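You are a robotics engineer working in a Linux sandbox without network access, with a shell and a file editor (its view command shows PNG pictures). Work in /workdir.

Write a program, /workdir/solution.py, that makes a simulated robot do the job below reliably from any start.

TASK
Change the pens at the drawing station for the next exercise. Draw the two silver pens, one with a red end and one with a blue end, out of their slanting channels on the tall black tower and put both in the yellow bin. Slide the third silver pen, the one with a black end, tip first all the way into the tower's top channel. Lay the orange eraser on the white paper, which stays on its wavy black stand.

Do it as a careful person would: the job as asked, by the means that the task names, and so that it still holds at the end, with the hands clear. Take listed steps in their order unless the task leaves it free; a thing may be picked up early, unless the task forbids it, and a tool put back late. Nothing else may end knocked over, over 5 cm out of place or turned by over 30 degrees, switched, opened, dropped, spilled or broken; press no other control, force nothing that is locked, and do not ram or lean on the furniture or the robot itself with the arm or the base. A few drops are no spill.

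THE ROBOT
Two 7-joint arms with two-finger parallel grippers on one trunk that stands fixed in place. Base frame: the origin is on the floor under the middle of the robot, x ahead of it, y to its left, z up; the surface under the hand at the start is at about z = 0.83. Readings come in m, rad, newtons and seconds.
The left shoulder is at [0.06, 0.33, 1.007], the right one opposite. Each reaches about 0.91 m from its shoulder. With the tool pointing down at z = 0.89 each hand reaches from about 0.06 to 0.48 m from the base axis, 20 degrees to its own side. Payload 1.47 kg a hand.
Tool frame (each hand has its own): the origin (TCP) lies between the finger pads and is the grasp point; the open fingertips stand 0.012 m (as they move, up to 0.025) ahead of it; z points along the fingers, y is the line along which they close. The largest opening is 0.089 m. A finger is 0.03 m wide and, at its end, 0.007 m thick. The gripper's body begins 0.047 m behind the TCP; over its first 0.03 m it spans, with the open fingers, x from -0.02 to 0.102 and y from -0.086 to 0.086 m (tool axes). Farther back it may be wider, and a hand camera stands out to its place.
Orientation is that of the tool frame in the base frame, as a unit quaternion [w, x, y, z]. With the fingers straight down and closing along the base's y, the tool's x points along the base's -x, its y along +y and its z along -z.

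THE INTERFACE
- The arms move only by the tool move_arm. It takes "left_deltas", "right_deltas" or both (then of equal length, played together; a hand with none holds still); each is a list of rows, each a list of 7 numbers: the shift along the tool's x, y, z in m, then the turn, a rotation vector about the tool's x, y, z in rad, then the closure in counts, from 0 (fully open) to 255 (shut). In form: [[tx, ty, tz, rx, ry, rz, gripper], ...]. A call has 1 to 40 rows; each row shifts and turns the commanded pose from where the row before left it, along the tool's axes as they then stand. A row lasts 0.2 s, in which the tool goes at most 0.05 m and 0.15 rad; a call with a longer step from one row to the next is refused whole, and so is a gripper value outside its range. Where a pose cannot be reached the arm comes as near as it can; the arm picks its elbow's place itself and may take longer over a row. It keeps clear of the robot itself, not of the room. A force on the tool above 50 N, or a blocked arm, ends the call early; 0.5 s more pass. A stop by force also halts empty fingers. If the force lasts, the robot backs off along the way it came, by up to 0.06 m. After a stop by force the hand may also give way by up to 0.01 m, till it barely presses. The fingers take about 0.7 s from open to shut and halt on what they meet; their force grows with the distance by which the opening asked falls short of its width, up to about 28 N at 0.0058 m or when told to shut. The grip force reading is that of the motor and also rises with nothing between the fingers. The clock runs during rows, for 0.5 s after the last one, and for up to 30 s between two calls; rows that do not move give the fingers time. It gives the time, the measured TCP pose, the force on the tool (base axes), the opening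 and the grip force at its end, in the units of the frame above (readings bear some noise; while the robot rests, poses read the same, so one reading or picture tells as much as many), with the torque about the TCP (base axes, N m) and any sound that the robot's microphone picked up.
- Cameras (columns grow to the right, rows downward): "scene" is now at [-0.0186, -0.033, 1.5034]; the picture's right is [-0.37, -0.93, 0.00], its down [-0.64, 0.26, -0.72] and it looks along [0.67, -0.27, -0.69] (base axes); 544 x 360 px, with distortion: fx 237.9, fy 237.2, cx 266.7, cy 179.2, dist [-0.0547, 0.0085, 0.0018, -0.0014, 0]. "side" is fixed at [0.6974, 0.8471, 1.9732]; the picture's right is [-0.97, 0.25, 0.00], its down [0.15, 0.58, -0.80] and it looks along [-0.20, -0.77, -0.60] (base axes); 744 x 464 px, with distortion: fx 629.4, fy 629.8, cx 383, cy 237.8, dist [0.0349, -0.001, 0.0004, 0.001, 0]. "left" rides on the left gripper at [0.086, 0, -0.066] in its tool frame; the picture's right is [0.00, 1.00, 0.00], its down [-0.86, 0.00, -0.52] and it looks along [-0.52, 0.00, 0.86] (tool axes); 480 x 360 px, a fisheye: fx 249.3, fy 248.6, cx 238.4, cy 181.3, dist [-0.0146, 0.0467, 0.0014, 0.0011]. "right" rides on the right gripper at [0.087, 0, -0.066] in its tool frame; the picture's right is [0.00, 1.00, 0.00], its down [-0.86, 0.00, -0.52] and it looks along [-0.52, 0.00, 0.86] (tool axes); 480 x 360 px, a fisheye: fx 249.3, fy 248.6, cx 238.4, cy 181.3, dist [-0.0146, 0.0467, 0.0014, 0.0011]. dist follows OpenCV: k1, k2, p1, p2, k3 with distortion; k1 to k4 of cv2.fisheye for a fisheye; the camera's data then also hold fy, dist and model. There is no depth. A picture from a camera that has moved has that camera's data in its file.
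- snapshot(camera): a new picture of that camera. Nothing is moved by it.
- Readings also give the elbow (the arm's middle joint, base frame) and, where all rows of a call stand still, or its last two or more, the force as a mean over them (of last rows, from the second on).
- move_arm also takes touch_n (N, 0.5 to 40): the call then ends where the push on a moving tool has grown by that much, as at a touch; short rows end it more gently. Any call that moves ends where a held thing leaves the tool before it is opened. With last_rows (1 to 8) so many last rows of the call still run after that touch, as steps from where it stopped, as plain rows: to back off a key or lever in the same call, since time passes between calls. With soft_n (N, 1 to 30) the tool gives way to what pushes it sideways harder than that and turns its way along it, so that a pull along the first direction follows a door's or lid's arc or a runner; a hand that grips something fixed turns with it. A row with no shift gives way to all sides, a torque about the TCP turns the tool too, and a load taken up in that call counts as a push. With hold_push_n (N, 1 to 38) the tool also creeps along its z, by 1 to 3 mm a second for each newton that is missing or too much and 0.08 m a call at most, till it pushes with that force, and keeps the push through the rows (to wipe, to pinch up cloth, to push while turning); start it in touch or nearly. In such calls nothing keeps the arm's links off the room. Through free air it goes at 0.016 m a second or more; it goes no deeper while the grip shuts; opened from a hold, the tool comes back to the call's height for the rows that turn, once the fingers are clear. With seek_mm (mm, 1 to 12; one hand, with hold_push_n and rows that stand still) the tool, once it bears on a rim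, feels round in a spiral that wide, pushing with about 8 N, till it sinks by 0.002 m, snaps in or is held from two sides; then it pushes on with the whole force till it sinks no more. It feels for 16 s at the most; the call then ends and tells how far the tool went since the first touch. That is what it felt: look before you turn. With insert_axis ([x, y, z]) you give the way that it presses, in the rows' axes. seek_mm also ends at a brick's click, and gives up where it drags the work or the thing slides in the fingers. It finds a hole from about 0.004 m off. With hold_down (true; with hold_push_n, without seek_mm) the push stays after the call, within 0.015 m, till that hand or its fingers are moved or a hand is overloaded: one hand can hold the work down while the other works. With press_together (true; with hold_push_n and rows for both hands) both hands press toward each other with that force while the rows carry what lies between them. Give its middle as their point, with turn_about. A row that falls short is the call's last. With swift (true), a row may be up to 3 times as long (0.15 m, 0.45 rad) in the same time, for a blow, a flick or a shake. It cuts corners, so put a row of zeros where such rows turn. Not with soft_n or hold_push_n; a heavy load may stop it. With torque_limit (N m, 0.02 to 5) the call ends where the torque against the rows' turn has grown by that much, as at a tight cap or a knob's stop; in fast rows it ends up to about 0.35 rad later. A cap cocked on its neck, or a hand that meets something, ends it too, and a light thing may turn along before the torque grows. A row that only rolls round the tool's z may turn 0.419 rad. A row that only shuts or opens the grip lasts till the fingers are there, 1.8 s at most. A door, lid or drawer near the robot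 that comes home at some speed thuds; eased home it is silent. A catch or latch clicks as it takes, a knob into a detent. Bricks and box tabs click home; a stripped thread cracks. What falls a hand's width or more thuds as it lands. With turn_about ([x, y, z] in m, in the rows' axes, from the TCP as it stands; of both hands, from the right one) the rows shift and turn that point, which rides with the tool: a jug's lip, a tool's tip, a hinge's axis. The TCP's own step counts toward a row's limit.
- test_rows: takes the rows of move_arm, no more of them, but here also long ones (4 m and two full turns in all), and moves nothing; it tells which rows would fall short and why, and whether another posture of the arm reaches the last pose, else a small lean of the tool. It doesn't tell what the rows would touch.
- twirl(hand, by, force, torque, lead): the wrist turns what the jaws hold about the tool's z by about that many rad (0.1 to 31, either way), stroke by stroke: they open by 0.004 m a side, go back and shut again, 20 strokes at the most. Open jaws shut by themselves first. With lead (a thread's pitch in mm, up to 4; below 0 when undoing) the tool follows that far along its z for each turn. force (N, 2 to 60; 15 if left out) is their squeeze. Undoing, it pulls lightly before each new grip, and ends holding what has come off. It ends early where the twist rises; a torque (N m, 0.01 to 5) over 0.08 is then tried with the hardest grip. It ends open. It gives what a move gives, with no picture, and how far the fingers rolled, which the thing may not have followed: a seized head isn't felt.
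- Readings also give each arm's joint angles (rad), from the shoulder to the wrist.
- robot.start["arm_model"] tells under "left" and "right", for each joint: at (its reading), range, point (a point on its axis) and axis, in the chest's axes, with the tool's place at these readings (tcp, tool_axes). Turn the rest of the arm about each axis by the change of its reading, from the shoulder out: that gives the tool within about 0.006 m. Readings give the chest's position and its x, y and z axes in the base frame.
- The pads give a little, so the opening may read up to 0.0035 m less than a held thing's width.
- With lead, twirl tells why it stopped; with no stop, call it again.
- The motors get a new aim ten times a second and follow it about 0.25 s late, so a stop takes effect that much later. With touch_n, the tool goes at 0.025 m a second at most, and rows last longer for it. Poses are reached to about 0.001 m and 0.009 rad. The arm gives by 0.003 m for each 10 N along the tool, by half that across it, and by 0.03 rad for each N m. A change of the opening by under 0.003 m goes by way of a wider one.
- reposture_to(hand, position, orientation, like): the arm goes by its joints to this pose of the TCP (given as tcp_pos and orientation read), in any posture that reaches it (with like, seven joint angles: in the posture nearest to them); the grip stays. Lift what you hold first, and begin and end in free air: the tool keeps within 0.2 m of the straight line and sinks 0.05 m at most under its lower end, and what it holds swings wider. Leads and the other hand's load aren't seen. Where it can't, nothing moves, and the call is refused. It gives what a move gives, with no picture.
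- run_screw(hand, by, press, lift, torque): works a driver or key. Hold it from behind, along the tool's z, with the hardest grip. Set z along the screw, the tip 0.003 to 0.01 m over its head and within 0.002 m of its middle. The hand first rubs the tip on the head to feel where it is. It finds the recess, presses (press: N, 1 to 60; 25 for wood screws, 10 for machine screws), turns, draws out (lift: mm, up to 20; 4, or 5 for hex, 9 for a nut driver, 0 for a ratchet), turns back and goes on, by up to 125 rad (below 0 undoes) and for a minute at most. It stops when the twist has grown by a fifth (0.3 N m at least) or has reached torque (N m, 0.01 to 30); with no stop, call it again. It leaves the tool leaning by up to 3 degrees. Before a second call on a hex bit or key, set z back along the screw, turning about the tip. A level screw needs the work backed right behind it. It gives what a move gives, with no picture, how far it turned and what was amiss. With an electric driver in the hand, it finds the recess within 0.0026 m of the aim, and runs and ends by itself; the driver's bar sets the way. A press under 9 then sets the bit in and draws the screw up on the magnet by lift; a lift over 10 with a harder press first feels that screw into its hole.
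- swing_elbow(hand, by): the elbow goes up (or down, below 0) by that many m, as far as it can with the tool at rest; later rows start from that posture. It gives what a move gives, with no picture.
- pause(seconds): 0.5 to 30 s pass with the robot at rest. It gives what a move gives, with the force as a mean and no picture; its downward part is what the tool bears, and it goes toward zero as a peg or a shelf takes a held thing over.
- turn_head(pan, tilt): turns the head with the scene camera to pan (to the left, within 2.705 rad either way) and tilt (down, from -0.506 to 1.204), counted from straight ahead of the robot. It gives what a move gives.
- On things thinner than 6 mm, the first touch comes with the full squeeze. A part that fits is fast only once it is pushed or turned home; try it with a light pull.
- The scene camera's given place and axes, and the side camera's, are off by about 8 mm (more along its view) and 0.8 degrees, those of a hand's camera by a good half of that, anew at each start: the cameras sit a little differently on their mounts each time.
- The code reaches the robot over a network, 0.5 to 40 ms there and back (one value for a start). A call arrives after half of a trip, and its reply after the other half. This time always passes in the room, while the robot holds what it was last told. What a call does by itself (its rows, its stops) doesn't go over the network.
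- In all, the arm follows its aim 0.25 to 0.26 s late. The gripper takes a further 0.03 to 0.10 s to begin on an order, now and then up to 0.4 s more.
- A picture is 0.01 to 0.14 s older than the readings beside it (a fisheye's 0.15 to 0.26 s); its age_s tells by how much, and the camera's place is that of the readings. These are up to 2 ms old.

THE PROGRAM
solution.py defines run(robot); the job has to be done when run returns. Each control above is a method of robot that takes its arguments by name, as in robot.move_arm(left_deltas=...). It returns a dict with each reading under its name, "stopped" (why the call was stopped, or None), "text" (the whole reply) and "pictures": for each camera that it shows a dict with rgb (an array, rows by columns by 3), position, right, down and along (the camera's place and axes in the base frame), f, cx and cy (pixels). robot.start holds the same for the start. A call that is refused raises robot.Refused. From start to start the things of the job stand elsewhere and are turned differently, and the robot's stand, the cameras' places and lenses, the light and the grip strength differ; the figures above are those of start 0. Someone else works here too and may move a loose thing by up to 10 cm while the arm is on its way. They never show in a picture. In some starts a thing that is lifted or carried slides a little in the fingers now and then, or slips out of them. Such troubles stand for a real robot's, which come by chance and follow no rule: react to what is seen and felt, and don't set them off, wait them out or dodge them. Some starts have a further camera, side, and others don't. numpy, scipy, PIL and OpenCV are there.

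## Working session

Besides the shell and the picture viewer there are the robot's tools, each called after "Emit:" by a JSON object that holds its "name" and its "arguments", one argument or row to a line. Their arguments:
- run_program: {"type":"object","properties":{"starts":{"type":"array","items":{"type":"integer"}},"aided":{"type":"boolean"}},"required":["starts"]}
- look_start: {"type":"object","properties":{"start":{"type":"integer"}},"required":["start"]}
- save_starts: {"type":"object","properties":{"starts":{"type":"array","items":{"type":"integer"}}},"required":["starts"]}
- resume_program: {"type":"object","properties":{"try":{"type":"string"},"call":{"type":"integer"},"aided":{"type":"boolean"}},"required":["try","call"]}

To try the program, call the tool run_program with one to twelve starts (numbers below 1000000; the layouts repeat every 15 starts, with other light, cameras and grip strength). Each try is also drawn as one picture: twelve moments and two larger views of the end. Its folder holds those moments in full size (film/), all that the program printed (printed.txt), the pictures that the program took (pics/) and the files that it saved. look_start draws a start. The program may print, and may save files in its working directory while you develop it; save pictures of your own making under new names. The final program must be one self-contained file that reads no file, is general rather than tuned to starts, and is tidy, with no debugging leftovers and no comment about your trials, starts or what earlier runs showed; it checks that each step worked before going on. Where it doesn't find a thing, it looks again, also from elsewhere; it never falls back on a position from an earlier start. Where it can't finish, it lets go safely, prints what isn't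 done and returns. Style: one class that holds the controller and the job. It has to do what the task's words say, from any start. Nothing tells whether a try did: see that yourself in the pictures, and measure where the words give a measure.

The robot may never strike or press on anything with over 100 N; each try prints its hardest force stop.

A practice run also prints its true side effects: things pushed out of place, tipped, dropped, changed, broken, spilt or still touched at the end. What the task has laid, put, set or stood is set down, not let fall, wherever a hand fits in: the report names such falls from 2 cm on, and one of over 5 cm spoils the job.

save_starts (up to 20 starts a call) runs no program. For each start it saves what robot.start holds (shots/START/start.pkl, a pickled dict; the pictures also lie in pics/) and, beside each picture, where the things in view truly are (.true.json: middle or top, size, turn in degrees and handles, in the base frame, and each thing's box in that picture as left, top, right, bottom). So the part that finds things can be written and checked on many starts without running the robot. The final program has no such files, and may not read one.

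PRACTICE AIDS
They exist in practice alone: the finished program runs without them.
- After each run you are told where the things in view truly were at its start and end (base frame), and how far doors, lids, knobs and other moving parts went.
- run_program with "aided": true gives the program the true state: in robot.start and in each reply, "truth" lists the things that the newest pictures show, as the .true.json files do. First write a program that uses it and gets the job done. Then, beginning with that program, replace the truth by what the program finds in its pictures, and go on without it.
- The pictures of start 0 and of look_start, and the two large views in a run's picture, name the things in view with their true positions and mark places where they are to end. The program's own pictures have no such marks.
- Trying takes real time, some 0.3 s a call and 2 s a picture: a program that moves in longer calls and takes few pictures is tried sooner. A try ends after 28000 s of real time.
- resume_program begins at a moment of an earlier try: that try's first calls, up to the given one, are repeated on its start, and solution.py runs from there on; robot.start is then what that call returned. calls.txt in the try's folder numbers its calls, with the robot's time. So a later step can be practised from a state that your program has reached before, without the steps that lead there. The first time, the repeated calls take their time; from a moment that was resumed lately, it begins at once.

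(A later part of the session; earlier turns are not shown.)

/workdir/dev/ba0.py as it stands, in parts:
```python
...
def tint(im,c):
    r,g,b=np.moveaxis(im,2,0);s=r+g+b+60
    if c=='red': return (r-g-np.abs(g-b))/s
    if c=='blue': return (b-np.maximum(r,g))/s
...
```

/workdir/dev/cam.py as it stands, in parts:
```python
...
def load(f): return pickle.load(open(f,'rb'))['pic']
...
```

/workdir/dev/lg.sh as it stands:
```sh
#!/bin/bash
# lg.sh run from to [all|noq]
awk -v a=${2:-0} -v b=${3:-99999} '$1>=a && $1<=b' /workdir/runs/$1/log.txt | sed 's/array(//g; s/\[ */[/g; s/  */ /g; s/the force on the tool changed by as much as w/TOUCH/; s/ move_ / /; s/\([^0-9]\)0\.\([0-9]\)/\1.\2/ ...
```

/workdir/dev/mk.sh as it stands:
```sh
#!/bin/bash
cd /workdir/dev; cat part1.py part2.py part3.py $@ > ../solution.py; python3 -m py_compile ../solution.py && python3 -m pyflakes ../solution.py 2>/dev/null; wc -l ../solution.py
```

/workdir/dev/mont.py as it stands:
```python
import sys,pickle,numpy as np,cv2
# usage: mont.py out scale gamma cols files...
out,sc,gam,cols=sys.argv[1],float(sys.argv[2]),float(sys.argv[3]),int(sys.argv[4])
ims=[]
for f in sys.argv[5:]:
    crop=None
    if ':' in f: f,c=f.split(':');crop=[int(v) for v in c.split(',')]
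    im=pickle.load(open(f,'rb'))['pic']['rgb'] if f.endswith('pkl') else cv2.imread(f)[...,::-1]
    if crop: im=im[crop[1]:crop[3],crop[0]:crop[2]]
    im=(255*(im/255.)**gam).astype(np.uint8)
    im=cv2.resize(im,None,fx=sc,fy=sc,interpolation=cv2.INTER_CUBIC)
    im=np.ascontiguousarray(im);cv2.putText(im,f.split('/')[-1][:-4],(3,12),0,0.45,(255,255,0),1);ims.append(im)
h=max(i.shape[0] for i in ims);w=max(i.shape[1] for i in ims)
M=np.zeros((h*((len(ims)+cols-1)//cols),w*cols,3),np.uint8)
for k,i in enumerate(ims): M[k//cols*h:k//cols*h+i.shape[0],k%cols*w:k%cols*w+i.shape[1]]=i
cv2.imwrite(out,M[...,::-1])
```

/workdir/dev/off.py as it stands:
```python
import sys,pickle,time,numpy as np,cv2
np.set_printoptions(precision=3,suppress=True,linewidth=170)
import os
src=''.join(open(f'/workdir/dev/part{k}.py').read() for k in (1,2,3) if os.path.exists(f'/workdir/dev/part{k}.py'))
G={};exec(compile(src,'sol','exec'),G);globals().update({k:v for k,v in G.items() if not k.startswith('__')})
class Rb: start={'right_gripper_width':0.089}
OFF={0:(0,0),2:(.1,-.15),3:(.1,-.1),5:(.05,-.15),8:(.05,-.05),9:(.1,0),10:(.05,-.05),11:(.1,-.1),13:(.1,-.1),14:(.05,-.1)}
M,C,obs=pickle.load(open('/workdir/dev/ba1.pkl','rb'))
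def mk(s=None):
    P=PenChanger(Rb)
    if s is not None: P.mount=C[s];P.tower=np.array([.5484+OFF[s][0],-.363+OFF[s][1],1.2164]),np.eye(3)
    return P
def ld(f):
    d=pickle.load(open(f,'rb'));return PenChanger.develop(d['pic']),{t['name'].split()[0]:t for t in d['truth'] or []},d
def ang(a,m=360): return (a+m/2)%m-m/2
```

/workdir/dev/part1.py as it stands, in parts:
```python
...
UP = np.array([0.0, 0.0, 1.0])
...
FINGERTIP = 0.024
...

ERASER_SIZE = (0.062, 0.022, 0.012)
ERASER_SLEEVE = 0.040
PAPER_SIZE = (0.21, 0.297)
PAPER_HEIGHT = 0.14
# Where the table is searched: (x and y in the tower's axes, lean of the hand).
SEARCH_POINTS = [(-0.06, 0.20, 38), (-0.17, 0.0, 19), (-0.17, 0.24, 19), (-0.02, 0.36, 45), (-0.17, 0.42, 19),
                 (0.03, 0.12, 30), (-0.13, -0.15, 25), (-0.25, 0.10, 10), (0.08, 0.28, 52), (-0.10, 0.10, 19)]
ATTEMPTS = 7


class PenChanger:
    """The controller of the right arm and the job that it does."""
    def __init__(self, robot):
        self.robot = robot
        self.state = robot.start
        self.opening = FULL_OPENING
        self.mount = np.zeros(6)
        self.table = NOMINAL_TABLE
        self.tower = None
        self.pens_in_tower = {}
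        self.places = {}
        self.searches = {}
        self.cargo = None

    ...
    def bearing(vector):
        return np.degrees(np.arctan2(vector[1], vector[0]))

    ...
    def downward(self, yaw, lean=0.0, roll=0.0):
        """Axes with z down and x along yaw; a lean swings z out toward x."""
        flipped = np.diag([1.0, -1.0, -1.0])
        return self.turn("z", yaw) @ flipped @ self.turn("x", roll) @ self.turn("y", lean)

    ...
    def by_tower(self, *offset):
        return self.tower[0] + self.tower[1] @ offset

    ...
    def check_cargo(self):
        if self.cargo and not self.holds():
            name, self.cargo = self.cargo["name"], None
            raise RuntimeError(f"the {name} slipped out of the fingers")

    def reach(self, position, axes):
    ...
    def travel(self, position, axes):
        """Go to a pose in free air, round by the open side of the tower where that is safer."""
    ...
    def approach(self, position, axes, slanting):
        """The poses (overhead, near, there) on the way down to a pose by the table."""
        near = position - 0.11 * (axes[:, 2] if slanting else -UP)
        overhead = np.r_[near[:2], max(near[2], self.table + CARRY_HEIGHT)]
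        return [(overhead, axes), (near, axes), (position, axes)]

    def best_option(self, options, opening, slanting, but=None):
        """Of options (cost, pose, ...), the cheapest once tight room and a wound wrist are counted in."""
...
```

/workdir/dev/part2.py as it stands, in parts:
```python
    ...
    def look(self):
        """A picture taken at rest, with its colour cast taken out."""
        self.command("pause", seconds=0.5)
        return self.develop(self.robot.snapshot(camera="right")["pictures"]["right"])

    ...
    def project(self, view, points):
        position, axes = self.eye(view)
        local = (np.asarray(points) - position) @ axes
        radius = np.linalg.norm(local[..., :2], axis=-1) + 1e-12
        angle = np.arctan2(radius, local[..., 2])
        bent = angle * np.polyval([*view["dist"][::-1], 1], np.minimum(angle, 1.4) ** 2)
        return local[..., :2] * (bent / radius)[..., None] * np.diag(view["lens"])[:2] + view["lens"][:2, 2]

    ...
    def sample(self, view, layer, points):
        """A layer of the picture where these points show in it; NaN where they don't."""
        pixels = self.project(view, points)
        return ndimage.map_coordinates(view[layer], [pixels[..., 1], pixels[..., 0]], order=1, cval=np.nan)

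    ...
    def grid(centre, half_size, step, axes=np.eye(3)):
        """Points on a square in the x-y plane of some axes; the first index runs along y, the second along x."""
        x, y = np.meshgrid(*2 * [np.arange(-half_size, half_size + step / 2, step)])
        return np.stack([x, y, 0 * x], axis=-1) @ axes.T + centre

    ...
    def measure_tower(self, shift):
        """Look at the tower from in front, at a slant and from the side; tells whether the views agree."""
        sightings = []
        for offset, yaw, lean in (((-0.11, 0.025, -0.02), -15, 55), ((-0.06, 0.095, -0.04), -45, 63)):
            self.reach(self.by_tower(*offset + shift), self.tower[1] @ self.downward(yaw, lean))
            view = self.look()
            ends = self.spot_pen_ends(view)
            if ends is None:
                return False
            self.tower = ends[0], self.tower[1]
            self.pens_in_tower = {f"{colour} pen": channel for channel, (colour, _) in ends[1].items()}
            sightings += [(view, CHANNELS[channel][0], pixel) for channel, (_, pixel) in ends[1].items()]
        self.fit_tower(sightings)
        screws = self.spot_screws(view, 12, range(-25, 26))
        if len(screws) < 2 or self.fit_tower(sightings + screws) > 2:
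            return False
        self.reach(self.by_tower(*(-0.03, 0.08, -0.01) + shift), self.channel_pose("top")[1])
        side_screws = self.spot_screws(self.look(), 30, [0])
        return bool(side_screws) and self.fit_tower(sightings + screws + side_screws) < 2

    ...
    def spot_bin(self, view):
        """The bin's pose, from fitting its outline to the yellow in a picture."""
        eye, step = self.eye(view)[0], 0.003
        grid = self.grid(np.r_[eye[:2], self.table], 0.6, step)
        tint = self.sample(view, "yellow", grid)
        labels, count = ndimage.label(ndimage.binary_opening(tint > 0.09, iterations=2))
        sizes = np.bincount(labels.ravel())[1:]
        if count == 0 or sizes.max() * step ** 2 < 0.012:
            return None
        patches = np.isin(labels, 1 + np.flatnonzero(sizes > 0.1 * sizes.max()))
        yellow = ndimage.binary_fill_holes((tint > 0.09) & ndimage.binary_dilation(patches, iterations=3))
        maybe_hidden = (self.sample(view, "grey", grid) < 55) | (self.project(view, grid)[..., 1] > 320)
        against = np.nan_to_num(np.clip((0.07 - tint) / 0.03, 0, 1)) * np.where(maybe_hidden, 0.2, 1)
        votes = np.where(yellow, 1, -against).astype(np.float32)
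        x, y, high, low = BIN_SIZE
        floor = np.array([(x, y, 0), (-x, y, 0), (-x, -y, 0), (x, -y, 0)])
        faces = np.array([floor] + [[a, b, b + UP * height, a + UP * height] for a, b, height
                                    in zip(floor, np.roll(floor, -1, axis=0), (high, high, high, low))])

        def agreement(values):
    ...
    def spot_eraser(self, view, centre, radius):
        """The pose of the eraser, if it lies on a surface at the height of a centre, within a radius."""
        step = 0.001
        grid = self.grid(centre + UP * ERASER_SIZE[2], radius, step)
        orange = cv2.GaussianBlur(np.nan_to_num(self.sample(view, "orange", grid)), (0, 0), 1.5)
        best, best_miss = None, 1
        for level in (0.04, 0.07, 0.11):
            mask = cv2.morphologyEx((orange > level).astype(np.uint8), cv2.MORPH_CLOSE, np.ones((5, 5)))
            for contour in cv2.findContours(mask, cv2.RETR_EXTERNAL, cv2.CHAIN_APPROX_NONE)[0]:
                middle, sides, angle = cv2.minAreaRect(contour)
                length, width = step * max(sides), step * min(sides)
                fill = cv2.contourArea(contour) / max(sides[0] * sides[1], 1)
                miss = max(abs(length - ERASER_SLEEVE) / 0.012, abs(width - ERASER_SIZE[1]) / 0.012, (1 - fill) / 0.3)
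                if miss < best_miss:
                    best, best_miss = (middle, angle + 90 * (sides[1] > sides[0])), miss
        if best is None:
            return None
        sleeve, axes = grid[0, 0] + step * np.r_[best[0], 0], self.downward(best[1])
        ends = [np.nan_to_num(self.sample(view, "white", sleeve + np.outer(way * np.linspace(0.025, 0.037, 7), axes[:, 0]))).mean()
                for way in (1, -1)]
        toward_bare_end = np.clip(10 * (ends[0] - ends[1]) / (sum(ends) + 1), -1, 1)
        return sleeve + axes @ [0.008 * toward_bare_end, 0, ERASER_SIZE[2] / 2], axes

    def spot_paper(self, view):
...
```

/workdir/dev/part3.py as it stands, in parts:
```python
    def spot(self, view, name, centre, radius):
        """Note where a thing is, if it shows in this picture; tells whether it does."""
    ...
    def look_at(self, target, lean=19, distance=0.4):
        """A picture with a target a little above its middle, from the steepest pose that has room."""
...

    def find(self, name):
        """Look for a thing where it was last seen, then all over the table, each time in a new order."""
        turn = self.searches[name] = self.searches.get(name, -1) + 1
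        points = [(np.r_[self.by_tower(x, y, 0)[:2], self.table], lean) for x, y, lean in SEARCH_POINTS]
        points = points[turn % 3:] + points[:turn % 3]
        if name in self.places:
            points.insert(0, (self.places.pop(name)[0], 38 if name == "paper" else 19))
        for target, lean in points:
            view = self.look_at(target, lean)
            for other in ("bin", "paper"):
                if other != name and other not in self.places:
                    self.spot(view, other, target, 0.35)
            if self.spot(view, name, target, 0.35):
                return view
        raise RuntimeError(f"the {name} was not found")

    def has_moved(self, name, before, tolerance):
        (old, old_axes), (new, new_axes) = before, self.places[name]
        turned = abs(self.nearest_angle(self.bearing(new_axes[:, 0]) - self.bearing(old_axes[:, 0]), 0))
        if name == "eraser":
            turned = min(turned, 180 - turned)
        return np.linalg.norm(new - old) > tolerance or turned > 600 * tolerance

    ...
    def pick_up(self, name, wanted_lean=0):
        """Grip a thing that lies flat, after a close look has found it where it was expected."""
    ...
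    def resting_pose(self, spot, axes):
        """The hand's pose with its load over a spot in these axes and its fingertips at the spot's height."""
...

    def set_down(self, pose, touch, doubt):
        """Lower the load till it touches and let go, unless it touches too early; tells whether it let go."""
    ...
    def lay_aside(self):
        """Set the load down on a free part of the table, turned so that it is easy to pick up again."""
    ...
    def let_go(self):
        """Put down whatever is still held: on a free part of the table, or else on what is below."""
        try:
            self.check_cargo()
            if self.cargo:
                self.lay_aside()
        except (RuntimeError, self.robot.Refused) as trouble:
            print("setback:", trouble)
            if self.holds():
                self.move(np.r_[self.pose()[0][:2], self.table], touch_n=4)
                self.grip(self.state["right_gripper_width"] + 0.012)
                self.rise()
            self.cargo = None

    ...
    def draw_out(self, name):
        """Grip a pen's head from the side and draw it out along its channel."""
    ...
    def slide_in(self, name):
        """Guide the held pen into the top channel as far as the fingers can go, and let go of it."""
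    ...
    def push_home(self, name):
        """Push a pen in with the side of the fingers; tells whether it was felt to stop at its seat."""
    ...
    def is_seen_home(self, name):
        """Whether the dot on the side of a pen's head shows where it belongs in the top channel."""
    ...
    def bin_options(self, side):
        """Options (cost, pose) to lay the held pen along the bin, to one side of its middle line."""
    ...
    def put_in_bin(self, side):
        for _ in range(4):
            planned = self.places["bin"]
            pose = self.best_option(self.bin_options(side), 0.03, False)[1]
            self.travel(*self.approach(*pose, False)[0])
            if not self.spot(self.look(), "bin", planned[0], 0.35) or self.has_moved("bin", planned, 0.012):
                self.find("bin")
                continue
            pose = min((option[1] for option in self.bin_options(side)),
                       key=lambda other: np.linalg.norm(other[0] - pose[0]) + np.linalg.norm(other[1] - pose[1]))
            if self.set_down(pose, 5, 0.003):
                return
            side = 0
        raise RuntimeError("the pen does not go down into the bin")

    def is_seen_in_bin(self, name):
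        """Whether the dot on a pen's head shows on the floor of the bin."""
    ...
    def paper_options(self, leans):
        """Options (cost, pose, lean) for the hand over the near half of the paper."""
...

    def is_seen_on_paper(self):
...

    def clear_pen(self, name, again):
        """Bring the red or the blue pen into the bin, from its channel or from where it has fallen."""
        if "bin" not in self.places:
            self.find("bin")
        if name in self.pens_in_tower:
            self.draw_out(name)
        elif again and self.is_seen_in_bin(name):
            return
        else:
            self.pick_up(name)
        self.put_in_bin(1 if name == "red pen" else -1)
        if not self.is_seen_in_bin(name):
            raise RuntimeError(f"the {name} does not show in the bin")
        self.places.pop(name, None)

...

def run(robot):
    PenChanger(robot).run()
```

```bash
cd /workdir && ls shots | tr '\n' ' '; python3 - <<'EOF'
import json,glob,numpy as np
for s in range(15):
    T={}
    for f in glob.glob(f'shots/{s}/pics/*.true.json'):
        d=json.load(open(f)); d=d if isinstance(d,list) else d.get('things',d)
        for t in d: T[t['name']]=t
    def g(k):
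        for n,t in T.items():
            if n.startswith(k): return t
    top=g('top pen')
    if not top: print(s,list(T)); continue
    c=np.array(top.get('top') or top.get('centre'))-[0.1426,0,0]
    out=f"{s} tower {c[:2].round(2)}"
    for k in ('parts','black','eraser','white'):
        t=g(k)
        out+=f" | {k[:5]} "+(f"{(np.array(t['centre'])-c)[:2].round(2)} {t.get('yaw')}" if t else '?')
    print(out)
EOF
```

```text
0 1 10 11 12 13 14 2 3 4 5 6 7 8 9 0 tower [ 0.55 -0.36] | parts [-0.25 -0.12] 87.0 | black [-0.2   0.25] 90.0 | erase [-0.27  0.37] 97.0 | white [0.06 0.35] None
1 tower [ 0.6  -0.41] | parts [-0.22 -0.07] 134.0 | black [-0.2   0.25] 90.0 | erase [-0.29  0.2 ] -43.0 | white [0.06 0.35] None
2 tower [ 0.65 -0.51] | parts [-0.15  0.03] -57.0 | black [-0.2   0.25] 90.0 | erase [-0.09  0.36] -134.0 | white [0.06 0.35] None
3 tower [ 0.65 -0.46] | parts [-0.12  0.  ] -16.0 | black [-0.2   0.25] 90.0 | erase [-0.21  0.39] -174.0 | white [0.06 0.35] None
4 tower [ 0.6  -0.46] | parts [-0.18 -0.03] 104.0 | black [-0.2   0.25] 90.0 | erase [-0.28  0.36] 115.0 | white [0.06 0.35] None
5 tower [ 0.6  -0.51] | parts [-0.11 -0.1 ] 88.0 | black [-0.2   0.25] 90.0 | erase [-0.15  0.17] 121.0 | white [0.06 0.35] None
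6 tower [ 0.65 -0.46] | parts [-0.2  -0.05] 98.0 | black [-0.2   0.25] 90.0 | erase [-0.26  0.38] 41.0 | white [0.06 0.35] None
7 tower [ 0.65 -0.46] | parts [-0.23 -0.1 ] 100.0 | black [-0.2   0.25] 90.0 | erase [-0.28  0.16] -41.0 | white [0.06 0.35] None
8 tower [ 0.6  -0.41] | parts [-0.17  0.  ] 72.0 | black [-0.2   0.25] 90.0 | erase [-0.12  0.4 ] -54.0 | white [0.06 0.35] None
9 tower [ 0.65 -0.36] | parts [-0.15  0.  ] -161.0 | black [-0.2   0.25] 90.0 | erase [-0.27  0.36] -50.0 | white [0.06 0.35] None
10 tower [ 0.6  -0.41] | parts [-0.12 -0.06] -1.0 | black [-0.2   0.25] 90.0 | erase [-0.24  0.11] -159.0 | white [0.06 0.35] None
11 tower [ 0.65 -0.46] | parts [-0.27 -0.02] 6.0 | black [-0.2   0.25] 90.0 | erase [-0.3   0.19] -47.0 | white [0.06 0.35] None
12 tower [ 0.65 -0.51] | parts [-0.13  0.01] 179.0 | black [-0.2   0.25] 90.0 | erase [-0.29  0.26] 111.0 | white [0.06 0.35] None
13 tower [ 0.65 -0.46] | parts [-0.18  0.  ] -60.0 | black [-0.2   0.25] 90.0 | erase [-0.29  0.29] 14.0 | white [0.06 0.35] None
14 tower [ 0.6  -0.46] | parts [-0.21  0.01] 157.0 | black [-0.2   0.25] 90.0 | erase [-0.09  0.21] 160.0 | white [0.06 0.35] None
```

```bash
cd /workdir/runs/009_start0 && python3 ../../dev/mont.py /tmp/m.png 0.6 1 5 v001.pkl v005.pkl v006.pkl v007.pkl v008.pkl v009.pkl v010.pkl v012.pkl v013.pkl v104.pkl
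```

```text
(no output)
```

View /tmp/m.png

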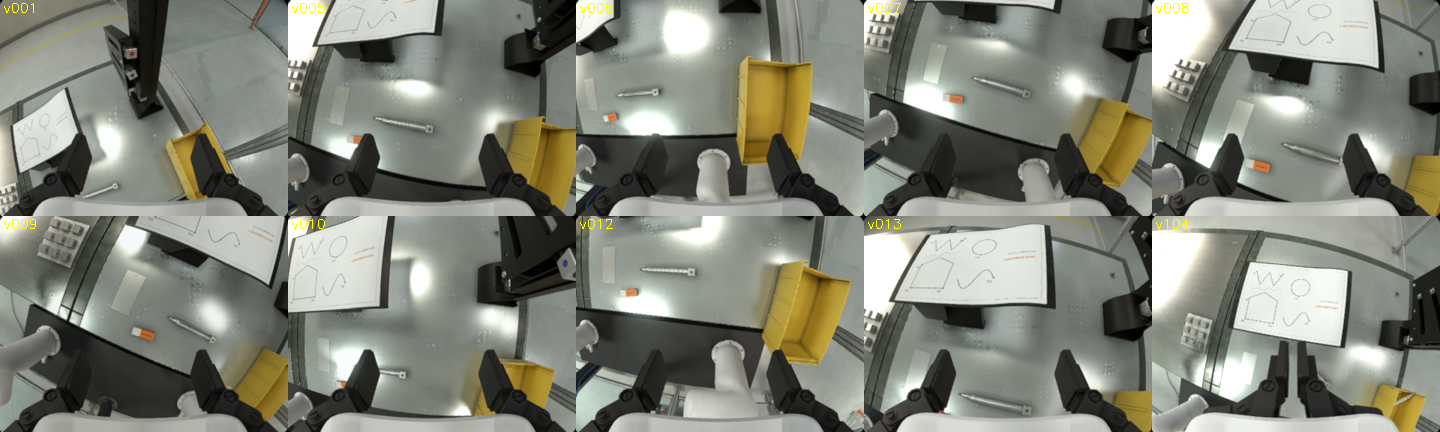

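```bash
cd /workdir/dev && python3 - <<'EOF'
import re
def sub(f,a,b,n=1):
    s=open(f).read(); assert s.count(a)>=1,(f,a); assert n!=1 or s.count(a)==1,(f,a,s.count(a)); open(f,'w').write(s.replace(a,b))
sub('part1.py','''ERASER_SIZE = (0.062, 0.022, 0.012)
ERASER_SLEEVE = 0.040
''','''# The eraser is placed by its orange sleeve; its length here allows for the bare end on either side.
ERASER_SIZE = (0.08, 0.022, 0.012)
ERASER_SLEEVE = 0.040
''')
sub('part1.py','''SEARCH_POINTS = [(-0.06, 0.20, 38), (-0.17, 0.0, 19), (-0.17, 0.24, 19), (-0.02, 0.36, 45), (-0.17, 0.42, 19),
                 (0.03, 0.12, 30), (-0.13, -0.15, 25), (-0.25, 0.10, 10), (0.08, 0.28, 52), (-0.10, 0.10, 19)]
ATTEMPTS = 7
''','''SEARCH_POINTS = [(-0.06, 0.20, 38), (-0.17, 0.0, 19), (-0.17, 0.24, 19), (-0.02, 0.36, 45),
                 (-0.17, 0.42, 19), (0.03, 0.12, 30), (-0.13, -0.15, 25), (-0.25, 0.10, 10),
                 (0.08, 0.28, 52), (-0.10, 0.10, 19)]
FIRST_LOOKS = {"bin": (-0.18, -0.03), "paper": (0.04, 0.33)}
ATTEMPTS = 9
''')
sub('part1.py','''        self.searches = {}
''','''        self.leads = {}
        self.vain_searches = 0
''')
sub('part1.py','''            name, self.cargo = self.cargo["name"], None
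            raise''','''            name, self.cargo = self.cargo["name"], None
            self.leads[name] = self.pose()[0]
            raise''')
sub('part2.py','''        tint = self.sample(view, "yellow", grid)
        labels, count''','''        tint, pixels = self.sample(view, "yellow", grid), self.project(view, grid)
        if self.cargo:
            tint[np.abs(pixels[..., 0] - view["lens"][0, 2]) < 36] = np.nan
        labels, count''')
sub('part2.py','''        if count == 0 or sizes.max() * step ** 2 < 0.012:''','''        if count == 0 or sizes.max() * step ** 2 < (0.005 if self.cargo else 0.012):''')
sub('part2.py','''(self.project(view, grid)[..., 1] > 320)''','''(pixels[..., 1] > 320)''')
sub('part2.py','''        sleeve, axes = grid[0, 0] + step * np.r_[best[0], 0], self.downward(best[1])
        ends = [np.nan_to_num(self.sample(view, "white", sleeve + np.outer(way * np.linspace(0.025, 0.037, 7), axes[:, 0]))).mean()
                for way in (1, -1)]
        toward_bare_end = np.clip(10 * (ends[0] - ends[1]) / (sum(ends) + 1), -1, 1)
        return sleeve + axes @ [0.008 * toward_bare_end, 0, ERASER_SIZE[2] / 2], axes
''','''        return grid[0, 0] + np.r_[step * np.array(best[0]), -ERASER_SIZE[2] / 2], self.downward(best[1])
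''')
s=open('part3.py').read()
a=s.index('    def find(self, name):');b=s.index('    def has_moved')
s=s[:a]+'''    def find(self, name):
        """Look for a thing where it was last seen, then all over the table; returns the picture."""
        if name in self.places:
            self.leads[name] = self.places[name][0]
        lead = self.leads.get(name, self.by_tower(*FIRST_LOOKS.get(name, (-0.2, 0.24)), 0))
        points = [(self.by_tower(x, y, 0), lean) for x, y, lean in SEARCH_POINTS]
        points.sort(key=lambda point: np.linalg.norm((point[0] - lead)[:2]))
        height, first_lean = (PAPER_HEIGHT, 38) if name == "paper" else (0, 19)
        for point, lean in [(lead, first_lean)] + points:
            target = np.r_[point[:2], self.table + height]
            view = self.look_at(target, lean + (0, 12, -9)[self.vain_searches % 3],
                                (0.4, 0.35)[self.vain_searches % 2])
            if self.spot(view, name, target, 0.35):
                return view
        self.places.pop(name, None)
        self.vain_searches += 1
        raise RuntimeError(f"the {name} was not found")

'''+s[b:]
open('part3.py','w').write(s)
sub('part3.py','''            view = self.look()
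            if not self.spot(view, name, planned[0], 0.18):''','''            view = self.look()
            for neighbour in {"black pen", "eraser"} - {name, *self.pens_in_tower}:
                self.spot(view, neighbour, planned[0], 0.18)
            if not self.spot(view, name, planned[0], 0.18):''')
sub('part3.py','''            if not self.spot(self.look(), "bin", planned[0], 0.35) or self.has_moved("bin", planned, 0.012):
                self.find("bin")
                continue
            pose = min((option[1] for option in self.bin_options(side)),
                       key=lambda other: np.linalg.norm(other[0] - pose[0]) + np.linalg.norm(other[1] - pose[1]))
            if self.set_down(pose, 5, 0.003):
                return
            side = 0
''','''            if not self.spot(self.look(), "bin", planned[0], 0.35) or self.has_moved("bin", planned, 0.015):
                self.find("bin")
                continue
            self.places["bin"] = planned
            if self.set_down(pose, 5, 0.003):
                return
            side = 0
''')
s=open('part3.py').read()
a=s.index('    def clear_pen(');b=s.index('def run(robot)')
s=s[:a]+'''    def clear_pen(self, name):
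        """Bring the red or the blue pen into the bin, from its channel or from where it has fallen."""
        if name in self.pens_in_tower:
            self.find("bin")
            self.draw_out(name)
        elif self.is_seen_in_bin(name):
            return
        else:
            self.pick_up(name)
        self.put_in_bin(1 if name == "red pen" else -1)
        self.leads[name] = self.places.pop(name)[0]
        if not self.is_seen_in_bin(name):
            raise RuntimeError(f"the {name} does not show in the bin")

    def load_pen(self, name):
        """Bring the black pen all the way into the top channel."""
        if name not in self.pens_in_tower:
            if "top" in self.pens_in_tower.values():
                raise RuntimeError("the top channel is not free")
            for _ in range(3):
                self.pick_up(name)
                centre, held = self.cargo["pose"]
                if held[0, 0] > 0.999 and centre[0] > 0.03:
                    break
                self.lay_aside()
            else:
                raise RuntimeError(f"the {name} cannot be gripped behind its middle")
            self.slide_in(name)
        if not (self.push_home(name) and self.is_seen_home(name)):
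            raise RuntimeError(f"the {name} is not all the way in the channel")

    def lay_eraser(self, name):
        """Lay the eraser on the paper, gripped at the lean with which the arm gets there."""
        if name in self.places or name not in self.leads:
            self.find("paper")
        elif self.is_seen_on_paper():
            return
        self.pick_up(name, self.best_option(self.paper_options((0, 10, 20)), 0.03, False, "paper")[2])
        options = [(cost, self.resting_pose(position - FINGERTIP * UP, axes))
                   for cost, (position, axes), _ in self.paper_options((0, 8, -8, 16, -16))]
        pose = self.best_option(options, 0.03, False, "paper")[1]
        self.travel(*self.approach(*pose, False)[0])
        if not self.set_down(pose, 2, 0.035):
            raise RuntimeError("the eraser touched something above the paper")
        self.leads[name] = self.places.pop(name)[0]
        if not self.is_seen_on_paper():
            raise RuntimeError("the eraser does not show on the paper")

    def survey(self):
        """Find what the hand has to keep clear of."""
        view = self.find("paper")
        for loose in ("black pen", "eraser"):
            self.spot(view, loose, self.by_tower(-0.1, 0.2, 0), 0.3)
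        self.find("bin")

    def attempt(self, times, step, *names):
        for _ in range(times):
            try:
                step(*names)
                return True
            except (RuntimeError, self.robot.Refused) as trouble:
                print("Setback:", trouble)
                self.let_go()
        return False

    def run(self):
        steps = [(self.clear_pen, "red pen", "the red pen is not in the bin"),
                 (self.clear_pen, "blue pen", "the blue pen is not in the bin"),
                 (self.load_pen, "black pen", "the black pen is not all the way in the top channel"),
                 (self.lay_eraser, "eraser", "the eraser is not on the paper")]
        ready = self.attempt(3, self.find_tower)
        if ready:
            self.attempt(3, self.survey)
        undone = [failure for step, name, failure in steps
                  if not (ready and self.attempt(ATTEMPTS, step, name))]
        self.attempt(1, self.rise)
        print("Not done: " + "; ".join(undone) if undone else "The job is done.")


'''+s[b:]
s=s.replace('print("setback:"','print("Setback:"')
open('part3.py','w').write(s)
EOF
./mk.sh dbg.py
cat > ot8.py <<'EOF'
from off import *
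import glob
for f in sorted(glob.glob('/workdir/runs/009_start0/v*.pkl'))[13:45]:
    v,T,d=ld(f)
    if not d['cargo']: continue
    P=mk();P.mount=d['mount'];P.tower=d['tower'];P.table=d['table'];P.cargo=d['cargo']
    t=time.time();r=P.spot_bin(v)
    print(f[-8:],r and ((r[0]-T['parts']['centre'])[:2]*1000,round(P.bearing(r[1][:,0]))),round(time.time()-t,1))
EOF
python3 ot8.py
```

```text
1093 ../solution.py
v015.pkl (array([-1.456,  0.77 ]), -4) 0.7
v016.pkl (array([-1.079,  2.24 ]), -4) 0.8
v017.pkl (array([0.337, 1.884]), -3) 0.6
v018.pkl (array([-2.006,  1.126]), -4) 1.0
v019.pkl (array([-0.209,  2.207]), -4) 0.6
v020.pkl (array([-0.704,  1.771]), -3) 0.5
v021.pkl (array([-1.584,  0.643]), -4) 0.6
v022.pkl (array([-0.867,  1.908]), -4) 0.6
v023.pkl (array([-0.176,  1.184]), -4) 0.5
v024.pkl (array([-1.395,  0.224]), -4) 0.7
v025.pkl (array([-0.656,  1.973]), -4) 0.6
v026.pkl (array([0.494, 2.443]), -3) 0.5
v036.pkl (array([-1.35 ,  0.836]), -4) 0.7
v037.pkl (array([-0.665,  1.646]), -4) 0.4
v038.pkl (array([-0.096,  1.807]), -4) 0.5
v039.pkl (array([-1.096,  0.678]), -4) 0.6
v040.pkl (array([-0.75 ,  1.726]), -4) 0.5
v041.pkl (array([0.075, 1.341]), -3) 0.5
v042.pkl (array([-0.09 ,  1.177]), -4) 0.7
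v043.pkl (array([-0.483,  1.985]), -4) 0.5
v044.pkl (array([0.379, 2.212]), -3) 0.6
v045.pkl (array([-0.748,  0.714]), -4) 0.7
```

Emit:
{"name": "run_program", "arguments": {
  "starts": [0,2,3,5,9,11],
  "aided": true
}}

```text
start 0: the program ran to its end; ended at 225 s after 151 calls; force stops 0; side effects: none; picture: runs/011_start0/film.png
truly, at the start (base frame, m): red plotting pen middle [0.625, -0.365, 1.187], turned -29.0 degrees; parts bin middle [0.296, -0.487, 0.892], turned 87.0 degrees; blue plotting pen middle [0.627, -0.362, 1.129], turned 35.0 degrees; black plotting pen middle [0.35, -0.112, 0.839], turned 90.0 degrees; top pen channel top [0.691, -0.363, 1.162], turned 0.0 degrees; eraser middle [0.279, 0.008, 0.836], turned 97.0 degrees; white paper middle [0.613, -0.01, 0.969]; aluminium cube middle [0.389, 0.347, 0.85], turned 91.0 degrees; aluminium cube middle [0.389, 0.305, 0.85], turned 90.0 degrees; aluminium cube middle [0.389, 0.389, 0.85], turned 89.0 degrees; aluminium cube middle [0.431, 0.347, 0.85], turned 91.0 degrees; aluminium cube middle [0.431, 0.305, 0.85], turned 89.0 degrees; aluminium cube middle [0.431, 0.389, 0.85], turned 89.0 degrees; aluminium cube middle [0.473, 0.347, 0.85], turned 90.0 degrees; aluminium cube middle [0.473, 0.305, 0.85], turned 89.0 degrees; silver cube tray middle [0.431, 0.347, 0.835], turned 90.0 degrees
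truly, at the end (base frame, m): red plotting pen middle [0.306, -0.509, 0.843], turned -91.0 degrees; parts bin middle [0.296, -0.487, 0.892], turned 87.0 degrees; blue plotting pen middle [0.309, -0.467, 0.843], turned -92.0 degrees; black plotting pen middle [0.529, -0.093, 0.839], turned -61.0 degrees; top pen channel top [0.691, -0.363, 1.162], turned 0.0 degrees; eraser middle [0.594, -0.025, 0.97], turned 28.0 degrees; white paper middle [0.613, -0.012, 0.969]; reference pin middle [0.664, -0.165, 1.459], slid to 0.0 (shut 0.0, open 0.035); aluminium cube middle [0.389, 0.347, 0.85], turned 91.0 degrees; aluminium cube middle [0.389, 0.305, 0.85], turned 90.0 degrees; aluminium cube middle [0.389, 0.389, 0.85], turned 89.0 degrees; aluminium cube middle [0.431, 0.347, 0.85], turned 91.0 degrees; aluminium cube middle [0.431, 0.305, 0.85], turned 89.0 degrees; aluminium cube middle [0.431, 0.389, 0.85], turned 89.0 degrees; aluminium cube middle [0.473, 0.347, 0.85], turned 90.0 degrees; aluminium cube middle [0.473, 0.305, 0.85], turned 89.0 degrees
truly, parts that move: reference pin slides from 0 (shut) to 35 (open) mm: 0 at the start, 0 to 0 on the way, 0 at the end
Setback: the fingers missed the black pen
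Setback: the black pen slipped out of the fingers
Setback: there is no room for the hand
Setback: there is no room for the hand
Setback: there is no room for the hand
Setback: there is no room for the hand
Setback: there is no room for the hand
Setback: there is no room for the hand
Setback: there is no room for the hand
Not done: the black pen is not all the way in the top channel

start 2: the program ran to its end; ended at 205 s after 121 calls; force stops 0; side effects: none; picture: runs/011_start2/film.png
truly, at the start (base frame, m): red plotting pen middle [0.725, -0.515, 1.187], turned -29.0 degrees; parts bin middle [0.495, -0.486, 0.892], turned -57.0 degrees; blue plotting pen middle [0.727, -0.512, 1.129], turned 35.0 degrees; black plotting pen middle [0.45, -0.262, 0.839], turned 90.0 degrees; top pen channel top [0.791, -0.513, 1.162], turned 0.0 degrees; eraser middle [0.558, -0.156, 0.836], turned -134.0 degrees; white paper middle [0.713, -0.16, 0.969]; aluminium cube middle [0.489, 0.239, 0.85], turned 89.0 degrees; aluminium cube middle [0.489, 0.197, 0.85], turned 91.0 degrees; aluminium cube middle [0.531, 0.239, 0.85], turned 89.0 degrees; aluminium cube middle [0.489, 0.155, 0.85], turned 90.0 degrees
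truly, at the end (base frame, m): red plotting pen middle [0.493, -0.457, 0.843], turned -58.0 degrees; parts bin middle [0.494, -0.485, 0.892], turned -58.0 degrees; blue plotting pen middle [0.514, -0.495, 0.843], turned -56.0 degrees; black plotting pen middle [0.728, -0.514, 1.186], turned 93.0 degrees; top pen channel top [0.791, -0.513, 1.162], turned 0.0 degrees; eraser middle [0.677, -0.174, 0.97], turned -165.0 degrees; white paper middle [0.713, -0.16, 0.969]; reference pin middle [0.764, -0.315, 1.459], slid to 0.0 (shut 0.0, open 0.035); aluminium cube middle [0.489, 0.239, 0.85], turned 89.0 degrees; aluminium cube middle [0.489, 0.197, 0.85], turned 91.0 degrees; aluminium cube middle [0.531, 0.239, 0.85], turned 89.0 degrees; aluminium cube middle [0.489, 0.155, 0.85], turned 90.0 degrees
truly, parts that move: reference pin slides from 0 (shut) to 35 (open) mm: 0 at the start, 0 to 0 on the way, 0 at the end
The job is done.

start 3: the program ran to its end; ended at 220 s after 133 calls; force stops 0; side effects: none; picture: runs/011_start3/film.png
truly, at the start (base frame, m): red plotting pen middle [0.725, -0.465, 1.187], turned -29.0 degrees; parts bin middle [0.53, -0.462, 0.892], turned -16.0 degrees; blue plotting pen middle [0.727, -0.462, 1.129], turned 35.0 degrees; black plotting pen middle [0.45, -0.212, 0.839], turned 90.0 degrees; top pen channel top [0.791, -0.463, 1.162], turned 0.0 degrees; eraser middle [0.434, -0.072, 0.836], turned -174.0 degrees; white paper middle [0.713, -0.11, 0.969]; aluminium cube middle [0.489, 0.289, 0.85], turned 89.0 degrees; aluminium cube middle [0.489, 0.247, 0.85], turned 91.0 degrees; aluminium cube middle [0.531, 0.289, 0.85], turned 89.0 degrees; aluminium cube middle [0.531, 0.247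, 0.85], turned 91.0 degrees; aluminium cube middle [0.489, 0.205, 0.85], turned 90.0 degrees; aluminium cube middle [0.573, 0.289, 0.85], turned 91.0 degrees; aluminium cube middle [0.531, 0.205, 0.85], turned 89.0 degrees; aluminium cube middle [0.573, 0.247, 0.85], turned 90.0 degrees; silver cube tray middle [0.531, 0.247, 0.835], turned 90.0 degrees
truly, at the end (base frame, m): red plotting pen middle [0.509, -0.443, 0.843], turned -18.0 degrees; parts bin middle [0.527, -0.462, 0.892], turned -17.0 degrees; blue plotting pen middle [0.55, -0.453, 0.843], turned -16.0 degrees; black plotting pen middle [0.728, -0.463, 1.186], turned 88.0 degrees; top pen channel top [0.791, -0.463, 1.162], turned 0.0 degrees; eraser middle [0.678, -0.127, 0.97], turned -162.0 degrees; white paper middle [0.713, -0.11, 0.969]; reference pin middle [0.764, -0.265, 1.459], slid to 0.0 (shut 0.0, open 0.035); aluminium cube middle [0.489, 0.289, 0.85], turned 89.0 degrees; aluminium cube middle [0.489, 0.247, 0.85], turned 91.0 degrees; aluminium cube middle [0.531, 0.289, 0.85], turned 89.0 degrees; aluminium cube middle [0.531, 0.247, 0.85], turned 91.0 degrees; aluminium cube middle [0.489, 0.205, 0.85], turned 90.0 degrees; aluminium cube middle [0.573, 0.289, 0.85], turned 91.0 degrees; aluminium cube middle [0.531, 0.205, 0.85], turned 89.0 degrees; aluminium cube middle [0.573, 0.247, 0.85], turned 90.0 degrees
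truly, parts that move: reference pin slides from 0 (shut) to 35 (open) mm: 0 at the start, 0 to 0 on the way, 0 at the end
The job is done.

start 5: the program ran to its end; ended at 218 s after 127 calls; force stops 0; side effects: none; picture: runs/011_start5/film.png
truly, at the start (base frame, m): red plotting pen middle [0.675, -0.515, 1.187], turned -29.0 degrees; parts bin middle [0.489, -0.614, 0.892], turned 88.0 degrees; blue plotting pen middle [0.677, -0.512, 1.129], turned 35.0 degrees; black plotting pen middle [0.4, -0.262, 0.839], turned 90.0 degrees; top pen channel top [0.741, -0.513, 1.162], turned 0.0 degrees; eraser middle [0.451, -0.343, 0.836], turned 121.0 degrees; white paper middle [0.663, -0.16, 0.969]; aluminium cube middle [0.439, 0.239, 0.85], turned 89.0 degrees; aluminium cube middle [0.439, 0.197, 0.85], turned 91.0 degrees; aluminium cube middle [0.481, 0.239, 0.85], turned 89.0 degrees; aluminium cube middle [0.481, 0.197, 0.85], turned 91.0 degrees; aluminium cube middle [0.439, 0.155, 0.85], turned 90.0 degrees; aluminium cube middle [0.523, 0.239, 0.85], turned 91.0 degrees; silver cube tray middle [0.481, 0.197, 0.835], turned 90.0 degrees; aluminium cube middle [0.481, 0.155, 0.85], turned 89.0 degrees; aluminium cube middle [0.523, 0.197, 0.85], turned 90.0 degrees
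truly, at the end (base frame, m): red plotting pen middle [0.499, -0.636, 0.843], turned -90.0 degrees; parts bin middle [0.489, -0.614, 0.892], turned 88.0 degrees; blue plotting pen middle [0.502, -0.594, 0.843], turned -92.0 degrees; black plotting pen middle [0.677, -0.512, 1.187], turned 97.0 degrees; top pen channel top [0.741, -0.513, 1.162], turned 0.0 degrees; eraser middle [0.648, -0.176, 0.97], turned -13.0 degrees; white paper middle [0.663, -0.16, 0.969]; reference pin middle [0.714, -0.315, 1.459], slid to 0.0 (shut 0.0, open 0.035); aluminium cube middle [0.439, 0.239, 0.85], turned 89.0 degrees; aluminium cube middle [0.439, 0.197, 0.85], turned 91.0 degrees; aluminium cube middle [0.481, 0.239, 0.85], turned 89.0 degrees; aluminium cube middle [0.481, 0.197, 0.85], turned 91.0 degrees; aluminium cube middle [0.439, 0.155, 0.85], turned 90.0 degrees; aluminium cube middle [0.523, 0.239, 0.85], turned 91.0 degrees; silver cube tray middle [0.481, 0.197, 0.835], turned 90.0 degrees; aluminium cube middle [0.481, 0.155, 0.85], turned 89.0 degrees
truly, parts that move: reference pin slides from 0 (shut) to 35 (open) mm: 0 at the start, 0 to 0 on the way, 0 at the end
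The job is done.

start 9: the program ran to its end; ended at 487 s after 309 calls; force stops 0; side effects: none; picture: runs/011_start9/film.png
truly, at the start (base frame, m): red plotting pen middle [0.725, -0.365, 1.187], turned -29.0 degrees; parts bin middle [0.502, -0.361, 0.892], turned -161.0 degrees; blue plotting pen middle [0.727, -0.362, 1.129], turned 35.0 degrees; black plotting pen middle [0.45, -0.112, 0.839], turned 90.0 degrees; top pen channel top [0.791, -0.363, 1.162], turned 0.0 degrees; eraser middle [0.374, -0.001, 0.836], turned -50.0 degrees; white paper middle [0.713, -0.01, 0.969]; aluminium cube middle [0.489, 0.347, 0.85], turned 91.0 degrees; aluminium cube middle [0.489, 0.305, 0.85], turned 90.0 degrees; aluminium cube middle [0.489, 0.389, 0.85], turned 89.0 degrees; aluminium cube middle [0.531, 0.347, 0.85], turned 91.0 degrees; aluminium cube middle [0.531, 0.305, 0.85], turned 89.0 degrees; aluminium cube middle [0.531, 0.389, 0.85], turned 89.0 degrees; aluminium cube middle [0.573, 0.347, 0.85], turned 90.0 degrees; aluminium cube middle [0.573, 0.305, 0.85], turned 89.0 degrees; silver cube tray middle [0.531, 0.347, 0.835], turned 90.0 degrees
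truly, at the end (base frame, m): red plotting pen middle [0.533, -0.375, 0.843], turned -161.0 degrees; parts bin middle [0.503, -0.36, 0.892], turned -162.0 degrees; blue plotting pen middle [0.485, -0.378, 0.843], turned -162.0 degrees; black plotting pen middle [0.419, -0.21, 0.874], turned 83.0 degrees; top pen channel top [0.791, -0.363, 1.162], turned 0.0 degrees; eraser middle [0.686, -0.034, 0.971], turned -157.0 degrees; white paper middle [0.713, -0.01, 0.969]; reference pin middle [0.764, -0.165, 1.459], slid to 0.0 (shut 0.0, open 0.035); aluminium cube middle [0.489, 0.347, 0.85], turned 91.0 degrees; aluminium cube middle [0.489, 0.305, 0.85], turned 90.0 degrees; aluminium cube middle [0.489, 0.389, 0.85], turned 89.0 degrees; aluminium cube middle [0.531, 0.347, 0.85], turned 91.0 degrees; aluminium cube middle [0.531, 0.305, 0.85], turned 89.0 degrees; aluminium cube middle [0.531, 0.389, 0.85], turned 89.0 degrees; aluminium cube middle [0.573, 0.347, 0.85], turned 90.0 degrees; aluminium cube middle [0.573, 0.305, 0.85], turned 89.0 degrees
truly, parts that move: reference pin slides from 0 (shut) to 35 (open) mm: 0 at the start, 0 to 0 on the way, 0 at the end
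Setback: the black pen slipped out of the fingers
Setback: the black pen does not show clearly from close by
Setback: the black pen does not show clearly from close by
Setback: the black pen does not show clearly from close by
Setback: the black pen does not show clearly from close by
Setback: the black pen does not show clearly from close by
Setback: the black pen does not show clearly from close by
Setback: the fingers missed the black pen
Setback: the fingers missed the black pen
Not done: the black pen is not all the way in the top channel

start 11: the program ran to its end; ended at 207 s after 126 calls; force stops 0; side effects: none; picture: runs/011_start11/film.png
truly, at the start (base frame, m): red plotting pen middle [0.725, -0.465, 1.187], turned -29.0 degrees; parts bin middle [0.38, -0.484, 0.892], turned 6.0 degrees; blue plotting pen middle [0.727, -0.462, 1.129], turned 35.0 degrees; black plotting pen middle [0.45, -0.212, 0.839], turned 90.0 degrees; top pen channel top [0.791, -0.463, 1.162], turned 0.0 degrees; eraser middle [0.353, -0.269, 0.836], turned -47.0 degrees; white paper middle [0.713, -0.11, 0.969]; aluminium cube middle [0.489, 0.289, 0.85], turned 89.0 degrees; aluminium cube middle [0.489, 0.247, 0.85], turned 91.0 degrees; aluminium cube middle [0.489, 0.205, 0.85], turned 90.0 degrees; aluminium cube middle [0.531, 0.289, 0.85], turned 89.0 degrees; aluminium cube middle [0.531, 0.247, 0.85], turned 91.0 degrees; aluminium cube middle [0.531, 0.205, 0.85], turned 89.0 degrees
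truly, at the end (base frame, m): red plotting pen middle [0.36, -0.497, 0.843], turned -174.0 degrees; parts bin middle [0.38, -0.484, 0.892], turned 6.0 degrees; blue plotting pen middle [0.322, -0.487, 0.843], turned -83.0 degrees; black plotting pen middle [0.727, -0.461, 1.187], turned 97.0 degrees; top pen channel top [0.791, -0.463, 1.162], turned 0.0 degrees; eraser middle [0.695, -0.128, 0.97], turned -11.0 degrees; white paper middle [0.714, -0.109, 0.969]; reference pin middle [0.764, -0.265, 1.459], slid to 0.0 (shut 0.0, open 0.035); aluminium cube middle [0.489, 0.289, 0.85], turned 89.0 degrees; aluminium cube middle [0.489, 0.247, 0.85], turned 91.0 degrees; aluminium cube middle [0.489, 0.205, 0.85], turned 90.0 degrees; aluminium cube middle [0.531, 0.289, 0.85], turned 89.0 degrees; aluminium cube middle [0.531, 0.247, 0.85], turned 91.0 degrees; aluminium cube middle [0.531, 0.205, 0.85], turned 89.0 degrees
truly, parts that move: reference pin slides from 0 (shut) to 35 (open) mm: 0 at the start, 0 to 0 on the way, 0 at the end
Setback: the blue pen slipped out of the fingers
The job is done.
```

```bash
cd /workdir && dev/lg.sh 011_start0 125 175 noq | grep -v -E 'raise_elbow' | cut -c1-150 | tail -32; echo; dev/lg.sh 011_start9 | grep -B9 -A9 -m1 'slipped' | cut -c1-150; ls runs/011_start0/film runs/011_start0/*.pkl | tr '\n' ' '
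```

```text
135.7 pick_up>travel>reach [.351 -.151 1.079] F [-.3, -.5, .0] w .0374 
138.6 load_pen>pick_up [.351 -.151 .967] F [-.2, 1.4, -.7] w .0374 
139.6 LOOK v015 pick_up 
139.6 SPOT eraser False ([.279, .008, .836], 97.0)
139.6 SPOT black pen ([.35 , -.11 , .839]), 90) ([.35, -.112, .839], 90.0)
139.6 PLAN black pen .29 [.35 -.152 .856] z [0. 0. -1.] yaw 90 room .0777
141.3 load_pen>pick_up [.351 -.152 .914] F [.1, .0, .4] w .0374 
144.2 load_pen>pick_up [.351 -.151 .856] F [.0, -.6, .1] w .0374 
145.3 load_pen>pick_up>grip [.351 -.151 .856] F [.1, 1.1, .5] w .0 
146.4 load_pen>pick_up>grip [.351 -.151 .856] F [.7, .1, -.2] w .0381 
147.9 load_pen>pick_up>back_away [.351 -.152 .966] F [.2, -.2, .3] w .0381 
149.2 look_at>travel>rise [.351 -.152 1.08 ] F [-.1, .4, -.5] w .0381 
152.1 look_at>travel>reach [.292 -.131 1.139] F [.9, .4, .5] w .0381 
154.5 LOOK v016 find 
154.5 SPOT black pen ([.446, -.109, .839]), 85) ([.446, -.11, .839], 85.0)
154.5 FAIL load_pen the fingers missed the black pen
156.0 load_pen>pick_up>grip [.292 -.131 1.139] F [-.2, 1.4, -.5] w .0381 
156.0 PLAN black pen .31 [.443 -.15 .856] z [0. 0. -1.] yaw 85 room .0202
158.8 pick_up>travel>reach [.443 -.15 1.081] F [.8, -.5, 1.2] w .0381 
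160.4 load_pen>pick_up [.442 -.15 .966] F [.1, .1, -.4] w .0381 
161.5 LOOK v017 pick_up 
161.5 SPOT eraser ([.286, -.002, .836]), 96) ([.279, .008, .836], 97.0)
161.5 SPOT black pen ([.447, -.108, .839]), 84) ([.446, -.11, .839], 85.0)
161.5 PLAN black pen .3 [.443 -.149 .856] z [0. 0. -1.] yaw 84 room .0199
163.2 load_pen>pick_up [.444 -.149 .915] F [.2, .5, .1] w .0381 
166.1 load_pen>pick_up [.443 -.15 .856] F [-.3, .2, -.2] w .0381 
167.2 load_pen>pick_up>grip [.443 -.15 .856] F [-.4, -.1, .6] w .0159 
168.7 load_pen>pick_up>back_away [.442 -.149 .964] F [.0, -.2, -.3] w .0159 
169.8 slide_in>travel>rise [.442 -.148 1.08 ] F [-.3, .5, -1.1] w .0159 
172.1 slide_in>travel>reach [.425 -.223 1.155] F [-.3, .7, .5] w .0 stopped in row 9 (right hand): the held thing 
172.1 FAIL load_pen the black pen slipped out of the fingers
175.0 look_at>travel>reach [.364 -.232 1.139] F [-1.0, -.9, .0] w .0 

125.5 LOOK v012 find 
125.5 SPOT bin ([.503, -.361, .83 ]), 108) ([.503, -.361, .892], -162.0)
125.5 RET is_seen_in_bin True
125.5 RET clear_pen None
127.5 PLAN black pen .33 [.452 -.152 .856] z [0. 0. -1.] yaw 90 room .0652
133.6 LOOK v013 pick_up 
133.6 SPOT eraser False ([.374, -.001, .836], -50.0)
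133.6 SPOT black pen ([.451, -.111, .839]), 89) ([.45, -.112, .839], 90.0)
133.6 PLAN black pen .33 [.451 -.152 .856] z [0. 0. -1.] yaw 89 room .0659
142.8 FAIL load_pen the black pen slipped out of the fingers
146.8 LOOK v014 find 
146.8 SPOT black pen ([.534, -.375, .839]), -71) ([.419, -.211, .874], 83.0)
149.6 PLAN black pen 2.36 [.517 -.337 .86 ] z [.164 .057 -.985] yaw -71 room -.0021
156.0 LOOK v015 pick_up 
156.0 SPOT eraser False ([.374, -.001, .836], -50.0)
156.0 SPOT black pen ([.487, -.381, .839]), 108) ([.419, -.211, .874], 83.0)
156.0 PLAN black pen 2.64 [.503 -.42 .86 ] z [-.165 -.053 -.985] yaw 108 room .0
165.6 LOOK v016 pick_up 
165.6 SPOT eraser False ([.374, -.001, .836], -50.0)
runs/011_start0/v001.pkl runs/011_start0/v002.pkl runs/011_start0/v003.pkl runs/011_start0/v004.pkl runs/011_start0/v005.pkl runs/011_start0/v006.pkl runs/011_start0/v007.pkl runs/011_start0/v008.pkl runs/011_start0/v009.pkl runs/011_start0/v010.pkl runs/011_start0/v011.pkl runs/011_start0/v012.pkl runs/011_start0/v013.pkl runs/011_start0/v014.pkl runs/011_start0/v015.pkl runs/011_start0/v016.pkl runs/011_start0/v017.pkl runs/011_start0/v018.pkl runs/011_start0/v019.pkl runs/011_start0/v020.pkl runs/011_start0/v021.pkl  runs/011_start0/film: 00_0s.png 01_22s.png 02_39s.png 03_50s.png 04_69s.png 05_87s.png 06_107s.png 07_129s.png 08_152s.png 09_170s.png 10_200s.png 11_225s.png 
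```

```bash
cd /workdir/runs && python3 ../dev/mont.py /tmp/m.png 1 0.85 3 011_start0/v018.pkl 011_start0/v019.pkl 011_start0/v020.pkl 011_start9/v014.pkl 011_start9/v015.pkl 011_start9/v017.pkl; ../dev/lg.sh 011_start9 136 147 noq | cut -c1-150
```

```text
138.2 load_pen>pick_up [.45 -.153 .856] F [-.5, -.3, .7] w .0375 
139.4 load_pen>pick_up>grip [.45 -.153 .856] F [.7, -.4, -.7] w .016 
140.9 load_pen>pick_up>back_away [.45 -.152 .965] F [.8, .4, -.7] w .016 
142.0 slide_in>travel>rise [.451 -.152 1.08 ] F [.1, .8, -1.0] w .0 
142.8 slide_in>travel>reach [.45 -.152 1.082] F [-.7, .0, 1.1] w .0 stopped in row 2 (right hand): the held thing 
142.8 FAIL load_pen the black pen slipped out of the fingers
145.8 look_at>travel>reach [.391 -.164 1.137] F [.3, .2, .9] w .0 
146.8 LOOK v014 find 
146.8 SPOT black pen ([.534, -.375, .839]), -71) ([.419, -.211, .874], 83.0)
```

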